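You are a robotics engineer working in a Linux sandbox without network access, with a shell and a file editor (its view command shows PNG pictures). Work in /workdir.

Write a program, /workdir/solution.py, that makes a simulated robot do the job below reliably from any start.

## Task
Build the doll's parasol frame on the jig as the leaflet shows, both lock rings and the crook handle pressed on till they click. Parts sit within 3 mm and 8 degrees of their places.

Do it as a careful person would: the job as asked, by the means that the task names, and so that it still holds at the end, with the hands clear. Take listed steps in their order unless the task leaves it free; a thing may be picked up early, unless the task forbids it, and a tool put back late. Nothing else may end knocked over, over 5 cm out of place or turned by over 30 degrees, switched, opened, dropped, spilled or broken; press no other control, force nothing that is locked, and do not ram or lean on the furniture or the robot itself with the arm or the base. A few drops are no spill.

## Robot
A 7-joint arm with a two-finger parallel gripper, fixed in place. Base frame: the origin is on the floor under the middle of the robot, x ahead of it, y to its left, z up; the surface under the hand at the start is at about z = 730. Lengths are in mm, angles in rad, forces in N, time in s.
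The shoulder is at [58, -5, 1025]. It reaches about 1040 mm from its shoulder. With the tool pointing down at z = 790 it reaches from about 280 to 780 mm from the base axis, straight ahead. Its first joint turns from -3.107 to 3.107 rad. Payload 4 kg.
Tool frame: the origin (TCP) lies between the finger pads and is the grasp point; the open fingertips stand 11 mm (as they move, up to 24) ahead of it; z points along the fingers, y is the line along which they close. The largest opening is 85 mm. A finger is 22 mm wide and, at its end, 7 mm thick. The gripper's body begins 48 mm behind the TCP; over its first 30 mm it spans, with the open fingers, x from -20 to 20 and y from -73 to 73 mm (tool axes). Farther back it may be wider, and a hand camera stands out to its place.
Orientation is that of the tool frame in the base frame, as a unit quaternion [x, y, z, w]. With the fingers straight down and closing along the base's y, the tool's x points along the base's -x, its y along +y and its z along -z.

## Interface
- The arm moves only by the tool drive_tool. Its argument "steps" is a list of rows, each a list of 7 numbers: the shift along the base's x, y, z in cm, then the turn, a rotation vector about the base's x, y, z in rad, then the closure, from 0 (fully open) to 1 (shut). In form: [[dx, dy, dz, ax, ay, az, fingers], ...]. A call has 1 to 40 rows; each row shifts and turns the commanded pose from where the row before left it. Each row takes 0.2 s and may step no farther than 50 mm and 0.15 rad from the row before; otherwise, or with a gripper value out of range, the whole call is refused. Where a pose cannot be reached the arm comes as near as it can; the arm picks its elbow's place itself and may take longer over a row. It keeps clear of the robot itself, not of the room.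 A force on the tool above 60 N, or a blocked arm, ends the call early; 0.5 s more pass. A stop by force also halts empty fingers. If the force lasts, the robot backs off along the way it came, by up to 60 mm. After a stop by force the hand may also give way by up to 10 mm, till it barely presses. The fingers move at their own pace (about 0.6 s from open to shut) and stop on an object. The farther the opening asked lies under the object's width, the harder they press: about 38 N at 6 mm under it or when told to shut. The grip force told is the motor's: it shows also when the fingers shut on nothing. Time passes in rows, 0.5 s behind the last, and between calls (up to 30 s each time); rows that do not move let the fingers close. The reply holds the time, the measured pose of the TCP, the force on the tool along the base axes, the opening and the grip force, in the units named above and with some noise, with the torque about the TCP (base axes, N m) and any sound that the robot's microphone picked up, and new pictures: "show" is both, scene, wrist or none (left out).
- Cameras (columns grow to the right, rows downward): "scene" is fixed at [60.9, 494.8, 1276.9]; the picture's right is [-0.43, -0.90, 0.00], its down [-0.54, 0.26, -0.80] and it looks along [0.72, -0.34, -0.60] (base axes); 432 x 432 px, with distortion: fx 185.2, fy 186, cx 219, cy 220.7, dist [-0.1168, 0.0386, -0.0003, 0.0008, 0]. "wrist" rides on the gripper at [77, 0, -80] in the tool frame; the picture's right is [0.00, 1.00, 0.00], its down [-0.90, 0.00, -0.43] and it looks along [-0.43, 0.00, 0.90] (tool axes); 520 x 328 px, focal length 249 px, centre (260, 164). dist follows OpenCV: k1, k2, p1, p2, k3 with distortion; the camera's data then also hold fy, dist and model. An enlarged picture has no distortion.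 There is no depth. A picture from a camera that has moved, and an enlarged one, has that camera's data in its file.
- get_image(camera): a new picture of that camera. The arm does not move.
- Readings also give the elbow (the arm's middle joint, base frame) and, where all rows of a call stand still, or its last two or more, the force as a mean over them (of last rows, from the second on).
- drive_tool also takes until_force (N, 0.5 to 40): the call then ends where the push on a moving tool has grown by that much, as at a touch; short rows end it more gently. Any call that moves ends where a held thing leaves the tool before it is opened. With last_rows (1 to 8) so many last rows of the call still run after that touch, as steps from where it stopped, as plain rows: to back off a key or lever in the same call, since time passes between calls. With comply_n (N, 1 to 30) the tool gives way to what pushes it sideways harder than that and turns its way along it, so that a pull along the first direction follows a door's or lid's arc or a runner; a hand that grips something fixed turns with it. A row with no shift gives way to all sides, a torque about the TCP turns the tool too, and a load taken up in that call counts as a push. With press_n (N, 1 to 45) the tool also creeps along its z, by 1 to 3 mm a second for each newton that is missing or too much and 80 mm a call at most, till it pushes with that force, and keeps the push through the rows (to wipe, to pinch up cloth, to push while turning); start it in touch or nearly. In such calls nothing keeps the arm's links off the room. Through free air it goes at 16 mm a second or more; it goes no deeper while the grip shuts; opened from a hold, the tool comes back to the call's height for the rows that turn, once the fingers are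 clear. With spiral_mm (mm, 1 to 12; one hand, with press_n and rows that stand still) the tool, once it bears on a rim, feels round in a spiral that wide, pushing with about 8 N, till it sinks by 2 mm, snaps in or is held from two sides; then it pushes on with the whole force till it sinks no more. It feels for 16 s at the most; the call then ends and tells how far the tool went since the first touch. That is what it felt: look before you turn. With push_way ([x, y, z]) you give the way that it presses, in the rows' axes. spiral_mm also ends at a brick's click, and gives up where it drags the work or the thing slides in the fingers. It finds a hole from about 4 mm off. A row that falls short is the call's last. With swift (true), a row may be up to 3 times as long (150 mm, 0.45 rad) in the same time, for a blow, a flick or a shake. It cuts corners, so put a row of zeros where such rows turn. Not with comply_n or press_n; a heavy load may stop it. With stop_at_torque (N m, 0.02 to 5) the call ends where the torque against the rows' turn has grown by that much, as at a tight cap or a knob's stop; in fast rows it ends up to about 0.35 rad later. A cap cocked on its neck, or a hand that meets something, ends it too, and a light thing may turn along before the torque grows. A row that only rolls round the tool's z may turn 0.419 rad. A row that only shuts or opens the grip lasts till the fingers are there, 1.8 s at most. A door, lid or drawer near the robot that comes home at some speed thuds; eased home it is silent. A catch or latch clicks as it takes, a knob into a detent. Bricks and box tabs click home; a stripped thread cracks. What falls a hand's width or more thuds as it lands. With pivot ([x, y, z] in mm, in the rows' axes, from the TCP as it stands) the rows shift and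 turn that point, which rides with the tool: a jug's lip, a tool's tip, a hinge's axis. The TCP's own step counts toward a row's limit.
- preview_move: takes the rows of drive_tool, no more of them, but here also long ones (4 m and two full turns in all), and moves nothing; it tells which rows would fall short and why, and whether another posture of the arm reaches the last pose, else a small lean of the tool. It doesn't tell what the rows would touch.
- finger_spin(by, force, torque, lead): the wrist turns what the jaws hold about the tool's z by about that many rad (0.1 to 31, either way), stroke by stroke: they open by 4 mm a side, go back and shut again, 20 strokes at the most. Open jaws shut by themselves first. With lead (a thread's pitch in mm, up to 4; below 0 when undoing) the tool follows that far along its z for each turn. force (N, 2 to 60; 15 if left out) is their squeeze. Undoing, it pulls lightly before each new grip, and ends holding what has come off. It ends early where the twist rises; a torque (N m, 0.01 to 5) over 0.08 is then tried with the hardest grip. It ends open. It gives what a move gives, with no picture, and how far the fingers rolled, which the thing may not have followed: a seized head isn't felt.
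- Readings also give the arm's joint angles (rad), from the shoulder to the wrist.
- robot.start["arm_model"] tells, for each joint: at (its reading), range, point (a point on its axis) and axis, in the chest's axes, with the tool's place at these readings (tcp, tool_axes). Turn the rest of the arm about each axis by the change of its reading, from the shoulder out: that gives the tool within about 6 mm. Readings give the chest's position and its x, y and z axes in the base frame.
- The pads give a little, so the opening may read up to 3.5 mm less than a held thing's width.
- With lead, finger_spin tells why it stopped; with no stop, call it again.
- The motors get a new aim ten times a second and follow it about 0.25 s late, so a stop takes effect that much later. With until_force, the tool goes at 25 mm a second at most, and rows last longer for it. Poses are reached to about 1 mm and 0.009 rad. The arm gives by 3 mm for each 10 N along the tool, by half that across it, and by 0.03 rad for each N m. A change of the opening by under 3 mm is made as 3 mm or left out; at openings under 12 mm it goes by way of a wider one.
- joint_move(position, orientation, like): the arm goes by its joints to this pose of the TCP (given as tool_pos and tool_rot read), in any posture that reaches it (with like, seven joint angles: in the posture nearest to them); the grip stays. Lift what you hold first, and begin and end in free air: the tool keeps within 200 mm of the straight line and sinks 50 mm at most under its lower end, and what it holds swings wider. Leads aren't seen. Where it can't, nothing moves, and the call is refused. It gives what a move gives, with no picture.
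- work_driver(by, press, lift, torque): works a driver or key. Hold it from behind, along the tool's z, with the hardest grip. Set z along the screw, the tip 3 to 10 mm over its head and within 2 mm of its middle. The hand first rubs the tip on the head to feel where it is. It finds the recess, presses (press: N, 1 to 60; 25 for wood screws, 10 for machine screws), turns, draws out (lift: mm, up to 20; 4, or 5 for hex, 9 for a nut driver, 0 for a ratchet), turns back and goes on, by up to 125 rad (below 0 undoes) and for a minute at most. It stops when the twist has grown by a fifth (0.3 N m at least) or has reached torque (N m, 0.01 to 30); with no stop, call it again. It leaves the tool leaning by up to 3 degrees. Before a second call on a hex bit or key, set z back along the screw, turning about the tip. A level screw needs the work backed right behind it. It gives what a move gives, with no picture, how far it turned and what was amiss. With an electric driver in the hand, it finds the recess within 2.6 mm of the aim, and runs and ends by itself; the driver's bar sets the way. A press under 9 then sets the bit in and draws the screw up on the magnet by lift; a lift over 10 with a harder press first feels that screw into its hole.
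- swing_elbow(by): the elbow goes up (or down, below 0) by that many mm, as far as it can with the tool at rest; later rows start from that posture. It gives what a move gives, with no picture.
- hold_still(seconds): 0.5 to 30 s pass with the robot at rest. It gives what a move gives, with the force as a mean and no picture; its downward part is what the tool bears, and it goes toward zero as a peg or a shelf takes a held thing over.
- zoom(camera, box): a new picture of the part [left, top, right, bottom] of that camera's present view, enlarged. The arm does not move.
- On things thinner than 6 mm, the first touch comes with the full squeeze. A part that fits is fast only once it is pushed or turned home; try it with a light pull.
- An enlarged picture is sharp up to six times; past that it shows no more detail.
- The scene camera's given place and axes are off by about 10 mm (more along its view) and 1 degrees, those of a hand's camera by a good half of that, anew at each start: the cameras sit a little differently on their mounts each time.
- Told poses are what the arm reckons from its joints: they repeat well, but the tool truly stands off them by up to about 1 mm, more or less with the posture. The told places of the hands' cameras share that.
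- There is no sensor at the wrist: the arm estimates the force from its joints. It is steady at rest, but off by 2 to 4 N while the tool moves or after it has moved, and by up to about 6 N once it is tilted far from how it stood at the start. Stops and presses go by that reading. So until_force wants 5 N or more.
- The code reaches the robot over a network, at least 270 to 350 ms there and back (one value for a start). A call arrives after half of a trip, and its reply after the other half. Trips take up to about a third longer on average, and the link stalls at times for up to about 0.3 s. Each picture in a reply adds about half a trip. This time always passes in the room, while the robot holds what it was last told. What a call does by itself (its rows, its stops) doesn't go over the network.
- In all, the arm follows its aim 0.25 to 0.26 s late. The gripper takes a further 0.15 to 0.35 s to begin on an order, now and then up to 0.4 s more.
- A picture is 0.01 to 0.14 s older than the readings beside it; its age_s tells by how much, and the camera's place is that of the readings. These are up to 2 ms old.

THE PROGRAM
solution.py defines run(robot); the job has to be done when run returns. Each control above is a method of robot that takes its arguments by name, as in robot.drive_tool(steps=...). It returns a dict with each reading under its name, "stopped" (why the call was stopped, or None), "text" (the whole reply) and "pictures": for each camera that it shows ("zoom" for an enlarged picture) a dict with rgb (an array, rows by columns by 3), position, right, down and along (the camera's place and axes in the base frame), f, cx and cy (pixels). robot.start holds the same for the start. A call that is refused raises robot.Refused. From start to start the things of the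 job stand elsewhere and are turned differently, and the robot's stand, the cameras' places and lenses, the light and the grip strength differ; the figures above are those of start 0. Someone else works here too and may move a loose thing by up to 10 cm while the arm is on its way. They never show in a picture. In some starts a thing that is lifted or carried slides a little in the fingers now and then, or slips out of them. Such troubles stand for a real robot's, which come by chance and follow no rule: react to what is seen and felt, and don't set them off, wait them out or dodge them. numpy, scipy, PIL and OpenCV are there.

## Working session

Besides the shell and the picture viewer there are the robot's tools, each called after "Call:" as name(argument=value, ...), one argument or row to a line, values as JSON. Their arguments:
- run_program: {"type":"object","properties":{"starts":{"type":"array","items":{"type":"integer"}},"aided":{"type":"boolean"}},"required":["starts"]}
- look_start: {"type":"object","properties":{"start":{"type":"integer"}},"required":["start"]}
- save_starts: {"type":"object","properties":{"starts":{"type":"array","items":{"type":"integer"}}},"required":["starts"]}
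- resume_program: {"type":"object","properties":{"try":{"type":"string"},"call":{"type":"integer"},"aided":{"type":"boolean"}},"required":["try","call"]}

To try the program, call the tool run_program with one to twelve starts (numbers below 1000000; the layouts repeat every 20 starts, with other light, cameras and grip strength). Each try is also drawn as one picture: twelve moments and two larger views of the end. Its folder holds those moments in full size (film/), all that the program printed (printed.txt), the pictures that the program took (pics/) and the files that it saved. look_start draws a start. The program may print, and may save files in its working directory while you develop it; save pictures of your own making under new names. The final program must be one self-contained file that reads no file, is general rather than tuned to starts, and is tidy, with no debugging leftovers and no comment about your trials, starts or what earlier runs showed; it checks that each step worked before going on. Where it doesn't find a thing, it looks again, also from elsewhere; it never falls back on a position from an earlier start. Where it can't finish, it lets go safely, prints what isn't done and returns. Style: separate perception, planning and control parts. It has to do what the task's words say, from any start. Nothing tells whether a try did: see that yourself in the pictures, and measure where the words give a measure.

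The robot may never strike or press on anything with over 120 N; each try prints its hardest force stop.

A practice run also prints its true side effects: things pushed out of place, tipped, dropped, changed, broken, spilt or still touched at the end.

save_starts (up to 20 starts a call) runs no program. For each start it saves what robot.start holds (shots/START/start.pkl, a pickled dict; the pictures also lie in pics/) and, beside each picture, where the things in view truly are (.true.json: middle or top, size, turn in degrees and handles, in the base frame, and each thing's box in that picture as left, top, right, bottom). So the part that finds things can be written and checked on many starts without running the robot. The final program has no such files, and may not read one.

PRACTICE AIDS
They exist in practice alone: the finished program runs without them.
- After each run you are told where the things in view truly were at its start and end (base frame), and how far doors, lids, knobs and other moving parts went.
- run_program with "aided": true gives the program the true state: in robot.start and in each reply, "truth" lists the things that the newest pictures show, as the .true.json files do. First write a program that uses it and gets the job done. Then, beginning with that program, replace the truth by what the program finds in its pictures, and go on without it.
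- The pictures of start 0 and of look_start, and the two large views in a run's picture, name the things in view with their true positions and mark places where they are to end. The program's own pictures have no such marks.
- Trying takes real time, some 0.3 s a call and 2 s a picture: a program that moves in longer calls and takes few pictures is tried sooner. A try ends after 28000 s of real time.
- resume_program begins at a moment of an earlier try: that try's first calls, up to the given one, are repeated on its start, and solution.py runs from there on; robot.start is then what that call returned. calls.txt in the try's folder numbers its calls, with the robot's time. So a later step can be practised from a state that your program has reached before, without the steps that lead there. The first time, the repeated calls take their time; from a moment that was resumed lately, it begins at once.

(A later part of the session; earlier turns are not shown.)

```bash
cd /workdir && wc -l src/*.py && cat build.sh
```

```text
   288 src/00_geometry.py
   425 src/10_models.py
   270 src/20_fitting.py
   350 src/30_finding.py
   372 src/40_motion.py
   304 src/45_handling.py
   129 src/50_arm.py
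   296 src/55_scout.py
   445 src/60_job.py
  2879 total
#!/bin/bash
# build.sh [extra dev files]  -> solution.py
cd /workdir; cat src/*.py "$@" > solution.py; python3 -c "import ast;ast.parse(open('solution.py').read())" && wc -l solution.py
```

```bash
cd /workdir && cat src/55_scout.py
```

```text
# ======================================================================================
# Control: looking round
# ======================================================================================

KIT = {NOTCH: 1, RUNNER: 1, CUP: 1, RING: 2, SLEEVE: 1, COLLAR: 1, CROOK: 1, RIB: 6, STRETCHER: 6}
LOCAL_SLACK = (0.5, 0.5, 0.3, 0, 0, 0)
WORKSPACE = (np.array([300.0, 200.0]), 850, 5)


class Scout:
    """Moves the hand's camera about, and keeps what is known of the things."""

    def __init__(self, arm):
        self.arm = arm
        self.fixtures, self.parts = {}, []
        self.chart, self.overviews = None, 0
        self.done, self.last_seen, self.barren = {}, None, []

    @property
    def held(self):
        return next((part for part in self.parts if part.in_hand), None)

    @property
    def jig(self):
        return self.fixtures[JIG]

    def things(self, without=None):
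        return [body for body in [*self.fixtures.values(), *self.parts] if body is not without and not body.in_hand]

    def carried(self):
        opening = self.arm.opening if self.held else max(self.arm.opening, self.arm.asked_opening)
        return hand_bodies(opening) + [self.held] * (self.held is not None)

    def relax(self):
        """Gets the arm a little way out of an awkward posture."""
        paths = relaxing(self.arm.aim, self.arm.joints, Obstacles(self.things()), self.carried())
        self.arm.drive(next(filter(self.arm.can_drive, paths), []))

    def reach(self, work):
        """Goes round all known things to the first of these tool poses, in a posture fit for them all.
        Tells whether there was a way."""
        arm, obstacles, may_swap = self.arm, Obstacles(self.things()), True
        for allowed, rise, relax in ((130, 0, False), (30, 0, False), (30, 60, False), (30, 0, True)):
            if relax or arm.cramped:
                self.relax()
            clear = way_out(arm.aim, obstacles, self.carried())
            clear = raised(clear, rise * (clear[2, 3] < TABLE_Z + 300))
            if clear[2, 3] > arm.aim[2, 3] + 1:
                arm.move(clear, 10)
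            arm.centre_elbow(allowed)
            route = RoutePlanner(arm.aim, arm.joints, work, obstacles, self.carried(), self.chart).best(may_swap)
            if route and arm.follow(route):
                return True
            may_swap = route is None or rise > 0
        return False

    def travel(self, work):
        if not self.reach(work):
            raise Setback("there is no free route")

    def look(self, points, distance, elevation, side=None, avoid=(), margin=6.0):
        """Goes to see the points from a free viewpoint."""
        points = np.atleast_2d(points)
        middle, obstacles = (points.min(0) + points.max(0)) / 2, Obstacles(self.things())
        for _ in range(3):
            pose = plan_view(middle, distance, elevation, obstacles, self.arm.joints, self.carried(), side, avoid)
            if pose is None:
                break
            if self.reach([pose]):
                return self.arm.picture(points, margin)
            avoid = [*avoid, bearing(apply(pose, NOMINAL_MOUNT[:3, 3]) - middle)]
        raise Setback("there is no free viewpoint")

    def look_round(self, points, distance, elevations, margin, shunned=()):
        """Views of the points from different sides, and if possible not from the shunned ones."""
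        views, middle = [], np.atleast_2d(points).mean(0)
        for elevation in elevations:
            taken = [bearing(view.eye - middle) for view in views]
            views.append(self.look(points, distance, elevation * DEG, avoid=[*taken, *shunned], margin=margin))
        return views

    def overview(self):
        """Charts the table from a fan of high viewpoints, each time from other ones."""
        if not self.held:
            self.arm.ask_opening(MAX_OPENING)
        wider, radius = 12 * (self.overviews % 4), (540, 470, 600)[self.overviews % 3]
        self.overviews += 1
        sides = np.arange(-42 - wider, 110 + wider, 25) * DEG
        if self.chart is not None and JIG in self.fixtures:
            table = self.chart.places[self.chart.table > 0]
            sides = [side for side in sides if norm(table - 600 * heading(side)[:2]).min() < 60]
        if bearing(self.arm.aim[:3, 3]) > np.mean(sides):
            sides = sides[::-1]
        views = []
        for side in sides:
            place = radius * heading(side) + (TABLE_Z + 420) * UP
            if self.reach([shift(*place) @ tool_axes(side + np.pi / 2, -25 * DEG)]):
                views.append(self.arm.picture())
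        if not views:
            raise Setback("there is no free route")
        self.arm.lens.balance(views)
        self.chart = Chart(views, *WORKSPACE)

    def survey(self):
        """Finds the fixtures and all parts."""
        for attempt in range(4):
            self.overview()
            matches = [(fixture, *self.chart.find_fixture(fixture)) for fixture in FIXTURES]
            found = {fixture: Body(fixture.shape, pose) for fixture, score, pose in matches if score > FIXTURE_SCORE}
            if len(found) == len(FIXTURES) or (attempt and {JIG, BOARD, RACK} <= set(found)):
                break
        else:
            raise Impasse("the jig, the board or the rack is nowhere to be seen")
        self.fixtures, self.parts = found, []
        views = self.calibrate()
        for fixture in (BOARD, RACK):
            views.append(self.measure(fixture))
            self.parts += [Part(kind.shape, found[fixture].pose @ place, kind=kind) for kind, place in fixture.holds]
        if LEAFLET in found:
            found[LEAFLET].slack = (12, 20, 0, 0, 0, 0.04)
            fit(self.chart.views, [found[LEAFLET]], reach=10)
        self.jig.pose = nearest_sixth(self.jig.pose, found[BOARD].pose)
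        self.chart = Chart(self.chart.views + views, *WORKSPACE)
        self.search(self.chart, 2)
        for _ in range(2):
            self.find_missing()

    def calibrate(self):
        """Finds the jig's exact pose, and how the camera truly sits on the hand."""
        self.jig.slack, lens_slack = (6, 6, 0, 0, 0, 0.04), [6, 6, 10, 0.012, 0.012, 0.012]
        fit(self.chart.views, [self.jig], reach=7, lens_slack=lens_slack, wobble=0.4)
        centre = apply(self.jig.pose, [0, 0, 110])
        views = [self.look(centre, distance, elevation * DEG, bearing(centre) + turned, margin=200)
                 for turned, distance, elevation in ((-2, 200, 52), (-0.9, 290, 62), (0.4, 190, 72), (1.9, 200, 48))]
        fit(views, [self.jig], reach=10, lens_slack=lens_slack, wobble=0.4)
        if self.jig.score < FIXTURE_SCORE:
            raise Setback("the jig doesn't look as it should")
        return views

    def measure(self, fixture):
        """Finds the exact pose of the board or the rack, and which way round it stands with its load of parts."""
        body = self.fixtures[fixture]
        slab = Body(Shape().prism(fixture.patch, 0, fixture.level), body.pose, (6, 6, 0, 0, 0, 0.04))
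        fit(self.chart.views, [slab], self.things(body), 6)
        loaded = Body(Shape().add(fixture.shape, np.eye(4)), slab.pose, (2, 2, 0, 0, 0, 0.01))
        for kind, place in fixture.holds:
            loaded.shape.add(kind.shape, place)
        view = self.look(apply(slab.pose, fixture.patch), 330, 80 * DEG, margin=50)
        best_fit([view], loaded, [slab.pose, slab.pose @ turn_z(np.pi)], self.things(body), 4)
        body.pose = loaded.pose
        return view

    def jig_in(self, chart):
        """The jig's pose as a chart shows it, turned as little as may be from its known one."""
        return nearest_sixth(chart.find_fixture(JIG)[1], self.jig.pose)

    def track_jig(self):
        """Looks at the jig and follows it, with all that is on it, if it has been pushed.
        Returns views that are lined up with it."""
        views = self.look_round(apply(self.jig.pose, [0, 0, 50]), 250, (68, 68), 150)
        others = [*self.things(self.jig), *filter(None, [self.held])]
        seen = Body(JIG.shape, self.jig.pose, (5, 5, 0, 0, 0, 0.04))
        fit(views, [seen], others, 8, wobble=0.3)
        if seen.score < FIXTURE_SCORE:
            seen.pose = self.jig_in(Chart(views, self.jig.pose[:3, 3], 330, 4))
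            fit(views, [seen], others, 8, wobble=0.3)
        if seen.score < FIXTURE_SCORE:
            self.overview()
            seen.pose = self.jig_in(self.chart)
            views = self.look_round(apply(seen.pose, [0, 0, 50]), 280, (68, 68), 150)
            fit(views, [seen], others, 8, wobble=0.3)
        if seen.score < FIXTURE_SCORE:
            raise Setback("the jig isn't to be seen")
        if np.max(np.divide(gap(seen.pose, self.jig.pose), (1.1, 0.008))) > 1:
            motion = seen.pose @ inverse(self.jig.pose)
            for body in (self.jig, *self.done.values()):
                body.pose = motion @ body.pose
        fit(views, [Body(JIG.shape, self.jig.pose)], others, 3, wobble=0.7)
        return views

    def track_slab(self, slab, views):
        """Follows the board or the rack if these views show that it has been pushed."""
        others, known = self.things(slab), Body(slab.shape, slab.pose, LOCAL_SLACK)
        fit(views, [known], others, 2)
        if 0 < known.score < FIXTURE_SCORE:
            seen = Body(slab.shape, slab.pose, (6, 6, 0, 0, 0, 0.05))
            starts = [slab.pose @ shift(x, y) for x, y in itertools.product((0, -14, 14), repeat=2)]
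            best_fit(views, seen, starts, others, 8)
            if seen.score > max(FIXTURE_SCORE, known.score + 0.1) and seen.evidence > 3:
                slab.pose = seen.pose

    def missing(self):
        known = [part.kind for part in self.parts]
        return [kind for kind, count in KIT.items() for _ in range(count - known.count(kind))]

    def forget(self, part):
        self.last_seen = apply(self.arm.pose @ part.pose if part.in_hand else part.pose, part.kind.middle)
        self.parts.remove(part)
        self.barren = []
        self.done = {step: other for step, other in self.done.items() if other is not part}

    def find_missing(self, near=None):
        """Finds the parts whose places aren't known: first round a given place, then all over the table."""
        if near is not None and self.missing():
            near = np.r_[near[:2], TABLE_Z + 30]
            views = self.look_round(near, 270, (70, 66, 66), 300)
            for fixture in (BOARD, RACK):
                self.track_slab(self.fixtures[fixture], views)
            self.review(views)
            self.search(Chart(views, near, 260, 3), 2, near)
        if self.missing():
            self.overview()
            self.search(self.chart, min(self.overviews, 4), near)

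    def search(self, chart, tries, near=None):
        """Looks closely at the places where the chart shows the colours of missing parts:
        first those near a given place, last those that have been looked at in vain."""
        def promise(kind, score, place):
            letdowns = sum(other is kind and norm((spot - place)[:2]) < 40 for other, spot in self.barren)
            return score * 0.5 ** letdowns / (1 if near is None else 1 + (norm((place - near)[:2]) / 300) ** 2)

        for kind in self.missing():
            known = self.parts + [body for fixture, body in self.fixtures.items() if fixture is LEAFLET]
            clues = [clues_in(view, kind, known, self.chart.table_in(view)) for view in chart.views]
            for _, place in sorted(chart.spots(kind, clues), key=lambda spot: -promise(kind, *spot))[:tries]:
                points = find_bar(kind, chart.views, clues, place) if isinstance(kind, Rod) else place[None]
                if self.identify(kind, points):
                    break
                self.barren.append((kind, place))

    def look_closely(self, kind, points, margin, count, earlier=()):
        """Close views of a part at these points (its middle, or a rod's ends), from other sides than earlier ones."""
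        shunned = [bearing(view.eye - points.mean(0)) for view in earlier]
        if isinstance(kind, Rod):
            shunned += [bearing(points[0] - points[1]), bearing(points[1] - points[0])]
            return self.look_round(points, 150 + 0.6 * kind.radius, (60, 60)[:count], margin, shunned)
        return self.look_round(points, 150 + 1.5 * kind.radius, (70, 60)[-count:], 1.3 * kind.radius + margin, shunned)

    def identify(self, kind, points):
        """Looks closely at these points; if such a part lies there, it is added to the known ones."""
        try:
            views = self.look_closely(kind, points, 22, 2)
            part = locate(kind, views, points.mean(0), self.things())
            if part:
                views += self.look_closely(kind, apply(part.pose, kind.marks), 16, 1, views)
                part = polish(part, views, self.things())
        except Setback:
            return False
        return self.admit(part)

    def admit(self, part):
        """Adds a part that has been seen to the known ones, unless it is one of them."""
        if part is None or any(other.kind is part.kind and apart(part.kind, part.pose, other.pose) < 3
                               for other in self.parts):
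            return False
        self.parts.append(replace(part, stray=True))
        return True

    def unsecured(self):
        """The parts that a knock may shift: the loose ones, and the rods that no lock ring holds yet."""
        rings = sum(step.kind is RING for step in self.done)
        return [part for part in self.parts if part not in self.done.values() or part.kind in (RIB, STRETCHER)[rings:]]

    def shows(self, views, part, pose):
        """Whether the views show the part in this pose. Also gives the pose in which it fits them best."""
        kind = part.kind
        slack = slack_for(kind, (1, 1, 1.5, 0.02, 0.6 / kind.radius, 1.2 / kind.radius))
        seen = Part(part.shape, pose, slack, kind=kind)
        worth = judge(seen, views, self.things(part), 2)
        return worth > kind.agreement and apart(kind, seen.pose, pose) < 3.5, seen.pose

    def review(self, views):
        """Looks closely at the unsecured parts that these views don't show where they are thought to be."""
        for part in self.unsecured():
            points = apply(part.pose, part.kind.paint[0][1])
            good = [view for view in views if view.scale_at(part.middle) > 0.7
                    and np.mean(view.frames(view.project(points)) & ~view.hidden(points, self.things(part))) > 0.6]
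            if good and not self.shows(good, part, part.pose)[0]:
                self.recheck(part)

    def examine(self, part, likely):
        """The part as close views show it at or near its pose, if they do.
        A likely pose is kept unless they speak against it."""
        views = self.look_closely(part.kind, apply(part.pose, part.kind.marks), 16, 2)
        return part if likely and self.shows(views, part, part.pose)[0] else polish(part, views, self.things(part))

    def recheck(self, part):
        """Tells whether close views show a part in its known pose. If not, it is taken for loose or for missing."""
        seen = self.examine(part, part in self.done.values())
        if seen and apart(part.kind, seen.pose, part.pose) < 3.5:
            return True
        self.forget(part)
        self.admit(seen)
        return False
```

```bash
cd /workdir && cat src/30_finding.py; cat dev/t65.py
```

```text
# ======================================================================================
# Perception: finding things
# ======================================================================================

LEVEL_STEP = 7.0
COLOUR_WEIGHT = 0.35
FIXTURE_SCORE = 0.45


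class Chart:
    """A square of the table as the views show it, redrawn as from straight above in cells."""

    def __init__(self, views, middle, half, cell):
        self.views, self.cell = views, cell
        steps = np.arange(-int(half / cell), int(half / cell)) * cell
        self.places = np.stack(np.meshgrid(steps, steps), -1) + middle[:2]
        self.masks = [view.uncovered() for view in views]
        self.slopes = functools.cache(self._slopes)

    def mapping(self, view, height, finer=1):
        """The homography from the cells at this height, each split so many times, to the view's pixels."""
        size = self.cell / finer
        x, y = self.places[0, 0] - (self.cell - size) / 2
        cells = [[size, 0, x], [0, size, y], [0, 0, TABLE_Z + height], [0, 0, 1]]
        return view.matrix @ inverse(view.camera)[:3] @ cells

    def warped(self, view, image, height, finer=1):
        size = finer * len(self.places)
        return cv2.warpPerspective(image, self.mapping(view, height, finer), (size, size),
                                   flags=cv2.INTER_LINEAR | cv2.WARP_INVERSE_MAP)

    def blurred(self, view, image, share):
        """The view's image, blurred over this share of a cell."""
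        scale = view.focal / (view.eye[2] - TABLE_Z)
        return cv2.GaussianBlur(image, (0, 0), max(share * self.cell * scale, 0.3))

    def mean(self, masked_images, heights, quorum):
        """For the cells at each height, the mean of the views' images; it fades where under a quorum shows them."""
        total = 0
        for view, (image, mask) in zip(self.views, masked_images):
            both = self.blurred(view, np.dstack([image * mask, mask]), 0.35)
            total = total + np.array([self.warped(view, both, height) for height in heights])
        return total[..., 0] / np.maximum(total[..., 1], quorum)

    def colours(self, colour, height):
        images = [view.likeness(colour) for view in self.views]
        return self.mean(zip(images, self.masks), [height], 0.5)[0]

    def _slopes(self, level):
        """For eight directions, how well an edge across that direction shows in each cell at this level."""
        total = 0
        for view, mask in zip(self.views, self.masks):
            tone = self.warped(view, self.blurred(view, view.tone, 0.3), level * LEVEL_STEP, 2)
            shown = cv2.erode(self.warped(view, mask, level * LEVEL_STEP), np.ones((5, 5)))
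            dx, dy = cv2.Scharr(tone, -1, 1, 0) / 32, cv2.Scharr(tone, -1, 0, 1) / 32
            xx, yy, xy = (dx * dx).sum(2), (dy * dy).sum(2), (dx * dy).sum(2)
            strength, angle = (xx + yy) / (xx + yy + 0.25 ** 2), 0.5 * np.arctan2(2 * xy, xx - yy)
            fine = [strength * np.cos(angle - k * np.pi / 8) ** 8 for k in range(8)]
            maps = np.array([cv2.resize(each, shown.shape, interpolation=cv2.INTER_AREA) for each in fine], np.float32)
            total = total + (maps - maps.mean(0)) * shown / len(self.views)
        return total

    def footprint(self, points, grown=0.0):
        """The cells that the convex outline of these points covers."""
        mask = np.zeros(self.places.shape[:2], np.uint8)
        outline = cv2.convexHull(np.round(16 * (points[:, :2] - self.places[0, 0]) / self.cell).astype(np.int32))
        cv2.fillConvexPoly(mask, outline, 1, shift=4)
        if grown:
            cv2.polylines(mask, [outline], True, 1, 2 * round(grown / self.cell), shift=4)
        return mask

    def find_fixture(self, fixture):
        """The score and the pose with which the fixture's patch best covers its colour, with table top around it."""
        colours = self.colours(fixture.colour, fixture.level) - self.colours(TABLE_TOP, fixture.level)
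        stencil, matches = Chart([], np.zeros(2), norm(fixture.patch).max() + 40, self.cell), []
        for yaw in np.arange(0, 2 * np.pi / fixture.turns, 2.5 * DEG):
            patch, whole = apply(turn_z(yaw), fixture.patch), apply(turn_z(yaw), fixture.shape.corners)
            inside = stencil.footprint(patch)
            around = stencil.footprint(patch, 20) & ~inside & ~stencil.footprint(whole)
            kernel = inside / inside.sum() - around / around.sum()
            score = cv2.filter2D(colours, -1, kernel, borderType=cv2.BORDER_CONSTANT)
            matches.append((score.max() / 2, level_pose([*self.places.reshape(-1, 2)[score.argmax()], TABLE_Z], yaw)))
        return max(matches, key=lambda match: match[0])

    def table(self):
        """The cells of the table top, with all that stands on it."""
        bare = cv2.morphologyEx((self.colours(TABLE_TOP, 0) > 0.6).astype(np.uint8), cv2.MORPH_OPEN, np.ones((3, 3)))
        _, labels, stats, _ = cv2.connectedComponentsWithStats(bare)
        large = np.flatnonzero(stats[1:, cv2.CC_STAT_AREA] * self.cell ** 2 > 100 ** 2) + 1
        return cv2.erode(self.footprint(self.places[np.isin(labels, large)]) if len(large) else bare, np.ones((3, 3)))

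    def read(self, values, points):
        """Values that are given for the cells, at these points."""
        return map_coordinates(values, ((points[:, :2] - self.places[0, 0]) / self.cell).T[::-1], order=1)

    def inland(self, points):
        """How far these points are from the table's edge."""
        return self.read(self._edge_distances, points) * self.cell

    def _edge_distances(self):
        return cv2.distanceTransform(self.table, cv2.DIST_L2, 5)

    def table_in(self, view):
        """The view's pixels that look onto the table."""
        return cv2.warpPerspective(self.table.astype(np.float32), self.mapping(view, 0), tuple(view.size))

    def spots(self, kind, clues):
        """The likeliest places of a part, with their scores, by the clues in each view."""
        heights = np.arange(4, 100 if isinstance(kind, Rod) else STICK_TOP + 20, LEVEL_STEP)
        size = min(kind.radius / 2, 12) / self.cell
        blobs = np.array([cv2.GaussianBlur(layer, (0, 0), size) - cv2.GaussianBlur(layer, (0, 0), 3 * size)
                          for layer in self.mean(clues, heights, 1.8)]) * (1 - heights[:, None, None] / 700)
        spots = []
        while len(spots) < 8 and blobs.max() > 0.015:
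            level, row, column = np.unravel_index(blobs.argmax(), blobs.shape)
            place = np.r_[self.places[row, column], TABLE_Z + heights[level]]
            spots.append((blobs.max(), place))
            for layer, height in zip(blobs, heights):
                for view in self.views:
                    along = place + (view.eye - place) * (height - heights[level]) / (view.eye[2] - place[2])
                    cell = np.round((along[:2] - self.places[0, 0]) / self.cell).astype(int)
                    cv2.circle(layer, tuple(cell.tolist()), round((kind.radius + 15) / self.cell), 0, -1)
        return spots

    def scan(self, shape, pose, yaws, count):
        """For each yaw, the score and pose of the best match of a shape that lies as in the pose, anywhere."""
        points, angles = edges_from_above(shape, pose, count)
        levels = np.round((points[:, 2] - TABLE_Z) / LEVEL_STEP).astype(int)
        reach = int(norm(points[:, :2]).max() / self.cell) + 2
        size = len(self.places) - 2 * reach
        matches = []
        for yaw in yaws:
            cells = np.round(apply(turn_z(yaw), points)[:, :2] / self.cell).astype(int) + reach
            ways = np.round((angles + yaw) * 8 / np.pi).astype(int) % 8
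            total = np.zeros((size, size), np.float32)
            for (x, y), way, level in zip(cells, ways, levels):
                total += self.slopes(level)[way, y:y + size, x:x + size]
            y, x = np.unravel_index(total.argmax(), total.shape)
            matches.append((total[y, x] / len(points), shift(*self.places[y + reach, x + reach]) @ turn_z(yaw) @ pose))
        return matches


def edges_from_above(shape, pose, count):
    """So many points on the edges that show from above, and the bearings of the edges' normals."""
    eye = apply(inverse(pose), pose[:3, 3] + 1e4 * UP)
    edges = shape.outline(eye)
    along = np.diff(apply(pose, edges), axis=1)[:, 0]
    ends = np.cumsum(norm(along[:, :2]) * (np.abs(along[:, 2]) < 2 * norm(along[:, :2])))
    marks = (np.arange(6 * count) + 0.5) * ends[-1] / (6 * count)
    which = np.searchsorted(ends, marks)
    back = (ends[which] - marks) / norm(along[which, :2])
    points = edges[which, 1] - back[:, None] * np.diff(edges[which], axis=1)[:, 0]
    keep = np.flatnonzero(~shape.hides(points, eye, -0.02))
    keep = keep[np.linspace(0, len(keep) - 1, count).astype(int)]
    return apply(pose, points[keep]), bearing(along[which[keep]].T) + np.pi / 2


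def clues_in(view, kind, known, within=1):
    """How much each pixel hints at a missing part, and the mask of the pixels that can tell: those of known things
    with its colour can't. Its brass, or any odd colour, counts only off all known things. Thin seams don't count,
    nor do patches that are too broad for a rod."""
    oddness = np.maximum(1 - sum(map(view.likeness, (TABLE_TOP, WOOD, BLUE))), 0)
    slight = sum(view.likeness(colour) for colour, _, _ in kind.paint[1:]) + 0.15 * oddness
    hints = np.minimum(view.likeness(kind.colour) + slight * view.uncovered(known), 1.15)
    if isinstance(kind, Rod):
        window = 2 * round(18 * view.focal / (view.eye[2] - TABLE_Z)) + 1
        hints = np.maximum(hints - cv2.medianBlur(np.uint8(200 * hints), window) / np.float32(200), 0)
    alike = [body for body in known
             if not isinstance(body, Part) or any(colour == kind.colour for colour, _, _ in body.kind.paint)]
    return cv2.morphologyEx(hints, cv2.MORPH_OPEN, np.ones((2, 2))), view.uncovered(alike) * within


def colour_match(kind, pose, views, others=()):
    """How well the views show the part's colours where it would be, from 0 to 1; hidden points count as a half."""
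    match = 0.0
    for colour, points, weight in kind.paint:
        points, values = apply(pose, points), [0.5]
        for view in views:
            pixels = view.project(points)
            shown = view.frames(pixels)
            if others:
                shown[shown] = ~view.hidden(points[shown], others)
            values += list(view.likeness(colour)[tuple(np.round(pixels[shown]).astype(int).T[::-1])])
        match += weight * np.mean(values)
    return match


def judge(part, views, others, reach):
    """Fits the part to the views, and tells how well its edges and its colours agree with them."""
    others = [other for other in others if other is not part]
    fit(views, [part], others, reach * views[0].scale_at(part.middle))
    return part.score + COLOUR_WEIGHT * colour_match(part.kind, part.pose, views, others)


def find_bar(kind, views, clues, place):
    """The two ends of the straight line near the place along which the views best show the rod's colours."""
    chart, rise = Chart(views, place, kind.tip + 15, 2.0), 2.5
    heights = np.arange(max(place[2] - TABLE_Z - 60, 1), place[2] - TABLE_Z + 60, rise)
    volume = chart.mean(clues, heights, 1.8)
    origin, scale = np.r_[chart.places[0, 0], TABLE_Z + heights[0]], np.array([chart.cell, chart.cell, rise])
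    points = origin + scale * np.argwhere(volume >= 0.7 * volume.max())[:, ::-1]
    random, length = np.random.default_rng(0), 2 * kind.radius
    first, second = points[random.integers(len(points), size=(2, 6000))]
    ends = first[:, None] + unit(second - first)[:, None] * length * ([[0], [1]] - random.random((len(first), 1, 1)))
    for scatter in (3, 2, 1.2, 0.6, 0):
        middles, along = ends.mean(1, keepdims=True), unit(np.diff(ends, axis=1))
        samples = middles + along * length * np.linspace(-0.5, 0.5, 40)[:, None]
        scores = map_coordinates(volume, ((samples - origin) / scale).T[::-1], order=1).mean(0)
        remoteness = np.maximum(norm(middles[:, 0] - place) - length / 2, 0)
        scores *= (norm(along[:, 0]) > 0.5) * np.exp(-(remoteness / 30) ** 2)
        best = samples[np.argsort(-scores)[:30]][:, [0, -1]]
        ends = np.repeat(best, 30, 0) + scatter * random.normal(size=(900, 2, 3))
    return best[0]


def poses_on_bar(kind, ends):
    """The ways in which a rod may lie between two ends: either way round, and rolled by any angle."""
    rolls = np.arange(0, 360 if kind.flip_height is None else 180, 22.5) * DEG
    bars = [level_pose(ends.mean(0), bearing(along)) @ turn_y(-np.arcsin(along[2]))
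            for along in (unit(ends[1] - ends[0]), unit(ends[0] - ends[1]))]
    return [bar @ turn_x(roll) @ shift(-kind.middle[0]) for bar in bars for roll in rolls]


def poses_near(kind, views, place):
    """Scores and poses in which the part's edges match the views: on the table or at about the place's height."""
    cell = 1.0 + kind.radius / 60
    chart = Chart(views, place, 1.7 * kind.radius + 24, cell)
    yaws = np.arange(0, 2 * np.pi, min(15 * DEG, 2 * cell / kind.radius) if kind.turns == 1 else 15 * DEG)
    matches = []
    for lie in kind.lies:
        support = place[2] - TABLE_Z - apply(lie, kind.middle)[2]
        levels = {max(round(support / LEVEL_STEP) + step, 0) for step in (-2, 0, 2)}
        for level in levels | {0} if support < 30 else levels:
            matches += chart.scan(kind.shape, raised(lie, TABLE_Z + level * LEVEL_STEP), yaws, 70)
    return sorted(matches, key=lambda match: -match[0])[:300]


def burial(part, others):
    """How deep most of the part would lie inside other things."""
    points = apply(part.pose, part.kind.paint[0][1])
    return -np.median(np.min([other.shape.clearance(apply(inverse(other.pose), points), 0) for other in others], 0))


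def best_trial(kind, poses, views, others):
    """The part fitted from the best of these poses, and how well it agrees with the views."""
    slack = slack_for(kind, (3, 2, 2, 0.25, 0.03, 0.03) if isinstance(kind, Rod) else (4, 4, 4, 0.12, 0.12, 0.12))
    results = []
    for pose in poses:
        trial = Part(kind.shape, pose, slack, kind=kind)
        worth = judge(trial, views, others, 2.5)
        sunk = max(TABLE_Z - apply(trial.pose, kind.shape.corners)[:, 2].min(), 0)
        trial.pose = raised(trial.pose, sunk)
        results.append((trial, worth - 0.02 * sunk ** 2 - 0.1 * burial(trial, others)))
    return max(results, key=lambda result: result[1] + 0.01 * result[0].evidence)


def mistakable(kind):
    """Sets of moves, in the part's frame, to poses that may be mistaken for the true one."""
    def about_middle(vector):
        return shift(*kind.middle) @ turn(vector) @ shift(*-kind.middle)

    if isinstance(kind, Rod):
        slides = [shift(x) for x in np.arange(-24, 25, 4)]
        rolls = [turn_x(roll * DEG) for roll in range(0, 360 if kind.flip_height is None else 180, 30)]
        return slides + [about_middle(np.pi * UP) @ slide for slide in slides], rolls, slides[5:8]
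    tilts = [about_middle(angle * DEG * axis) for angle in (-14, 14) for axis in np.eye(3)[:2 + (kind.turns > 0)]]
    flips = [about_middle([np.pi, 0, 0])] * (kind.flip_height is None)
    return [np.eye(4), *flips, *tilts], [np.eye(4), *tilts]


def polish(part, views, others):
    """The part in the pose near its present one that agrees best with the views; None if they don't show it."""
    for moves in mistakable(part.kind):
        part, worth = best_trial(part.kind, [part.pose @ move for move in moves], views, others)
    return part if worth > part.kind.agreement else None


def locate(kind, views, place, others):
    """The part as the close views show it near this place, lying in any way; None if they don't show it."""
    if isinstance(kind, Rod):
        clues = [clues_in(view, kind, [other for other in others if isinstance(other, Part)]) for view in views]
        matches = [(0.0, pose) for pose in poses_on_bar(kind, find_bar(kind, views, clues, place))]
    else:
        matches = poses_near(kind, views, place)
    poses = []
    for _, pose in sorted(matches, key=lambda match: -match[0] - COLOUR_WEIGHT * colour_match(kind, match[1], views)):
        if len(poses) < 10 and all(isinstance(kind, Rod) or apart(kind, pose, other) > 5 for other in poses):
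            poses.append(pose)
    part, worth = best_trial(kind, poses, views, others)
    return part if worth > 0.7 * kind.agreement else None


def follow_up(part, view, others):
    """Fits a part that may have slid a little on what it lies on. Tells whether the view shows it."""
    slack = sliding_slack(part, part.pose[2, :3], 2, 0.07)
    slides = (0, 5, -5, 10, -10) if isinstance(part.kind, Rod) else (0,)
    trials = [Part(part.shape, part.pose @ shift(slide), slack, kind=part.kind) for slide in slides]
    worths = [judge(trial, [view], [other for other in others if other is not part], 3) for trial in trials]
    best = np.argmax(worths - 0.004 * np.abs(slides))
    part.pose = trials[best].pose
    return worths[best] > part.kind.agreement


def follow_in_hand(part, view, others, width):
    """The pose to which a held part has slid or turned between the pads:
    its known pose, unless another one shows clearly better."""
    scale, across = view.scale_at(view.tool[:3, 3]), part.pose[1, :3]
    spin = slack_for(part.kind, (0, 0, 0, 0, 0, 0 if isinstance(part.kind, Rod) else 0.1))
    part.slack = sliding_slack(part, across, 0.5, 0, 0.3) + spin
    loose, pads = sliding_slack(part, across, 4, 0.15) + spin, shift(z=fingertip(width) - 4)

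    def slid(moves):
        return [shift(x, 0, z) @ pads @ turn_y(angle) @ inverse(pads) @ part.pose for x, z, angle in moves]

    near = slid([(0, 0, 0), (4, 0, 0), (-4, 0, 0), (0, 5, 0), (0, -4, 0)]), loose
    if part.kind is STRETCHER:  # The camera looks at its thin side, where only a slide along it shows well.
        near = [part.pose @ shift(x) for x in (0, 4, -4, 8, -8)], part.slack + (1.5, 0, 0, 0, 0, 0)
    far = slid(itertools.product((-8, 0, 8), (0, 5, 10), (-0.35, -0.17, 0, 0.17, 0.35))), loose
    firm, moved = (Body(part.shape, part.pose, part.slack, in_hand=True) for _ in range(2))
    for poses, slack in (near, far):
        if moved.score < 0.45:
            moved.slack = slack
            best_fit([view], moved, poses, others, 2.5 * scale)
    fit([view], [firm], others, 0.8 * scale)
    doubt = 0.035 + 0.012 * min(apart(part.kind, moved.pose, part.pose), 12)
    return moved.pose if moved.score > firm.score + doubt else part.pose


def slack_for(kind, slack):
    """Round parts show no turn about their axis."""
    return np.array(slack, float) * [1, 1, 1, 1, 1, kind.turns > 0]


def sliding_slack(part, normal, slide, spin, firm=0.5):
    """The slack of a part that can slide on a plane and turn on it; the plane's normal is in the part's frame."""
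    rocking = min(0.012, 0.4 / part.kind.radius)
    return slack_for(part.kind, np.r_[slide + (firm - slide) * normal ** 2, rocking + spin * np.abs(normal)])


def apart(kind, first, second):
    """How far a part's points must move to get from one pose to the other, or to a twin of it."""
    sizes = np.ptp(kind.shape.corners, axis=0) / 2
    marks = kind.middle + np.vstack([np.diag(sizes), -np.diag(sizes)])
    if not kind.turns:
        marks = kind.middle + kind.radius * np.array([UP, -UP])
    return min(norm(apply(first, marks) - apply(second @ twin, marks)).max() for twin in kind.twins)
from devlib import *
run='058_start224'
tiles=[]
for pics in (range(65,72),range(107,113),range(150,157)):
    vs=[load_pic(run,n) for n in pics]; views=[v for v,_ in vs]; W=vs[-1][1]
    chart=Chart(views,*WORKSPACE)
    known=[b for b in W if (isinstance(b,Part) and not b.in_hand) or b.shape is LEAFLET.shape]
    clues=[clues_in(v,RING,known,chart.table_in(v)) for v in views]
    print([(round(float(s),3),p.round().tolist()) for s,p in chart.spots(RING,clues)], 'inland',chart.inland(np.array([[96,443,740.]])))
    best=min(range(len(views)),key=lambda k:norm(views[k].project(np.array([[200,420,740.]]))[0]-[260,164]))
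    v=views[best]; im=v.rgb[...,::-1].copy(); px=v.project(np.array([[96,443,740.]]))[0]; cv2.circle(im,tuple(px.astype(int).tolist()),22,(0,0,255),1)
    h=np.clip(np.dstack([clues[best][0]*200,clues[best][0]*200*clues[best][1],60*clues[best][1]]),0,255).astype(np.uint8)
    tiles.append(np.hstack([im,h]))
cv2.imwrite('s.png',np.vstack(tiles))
```

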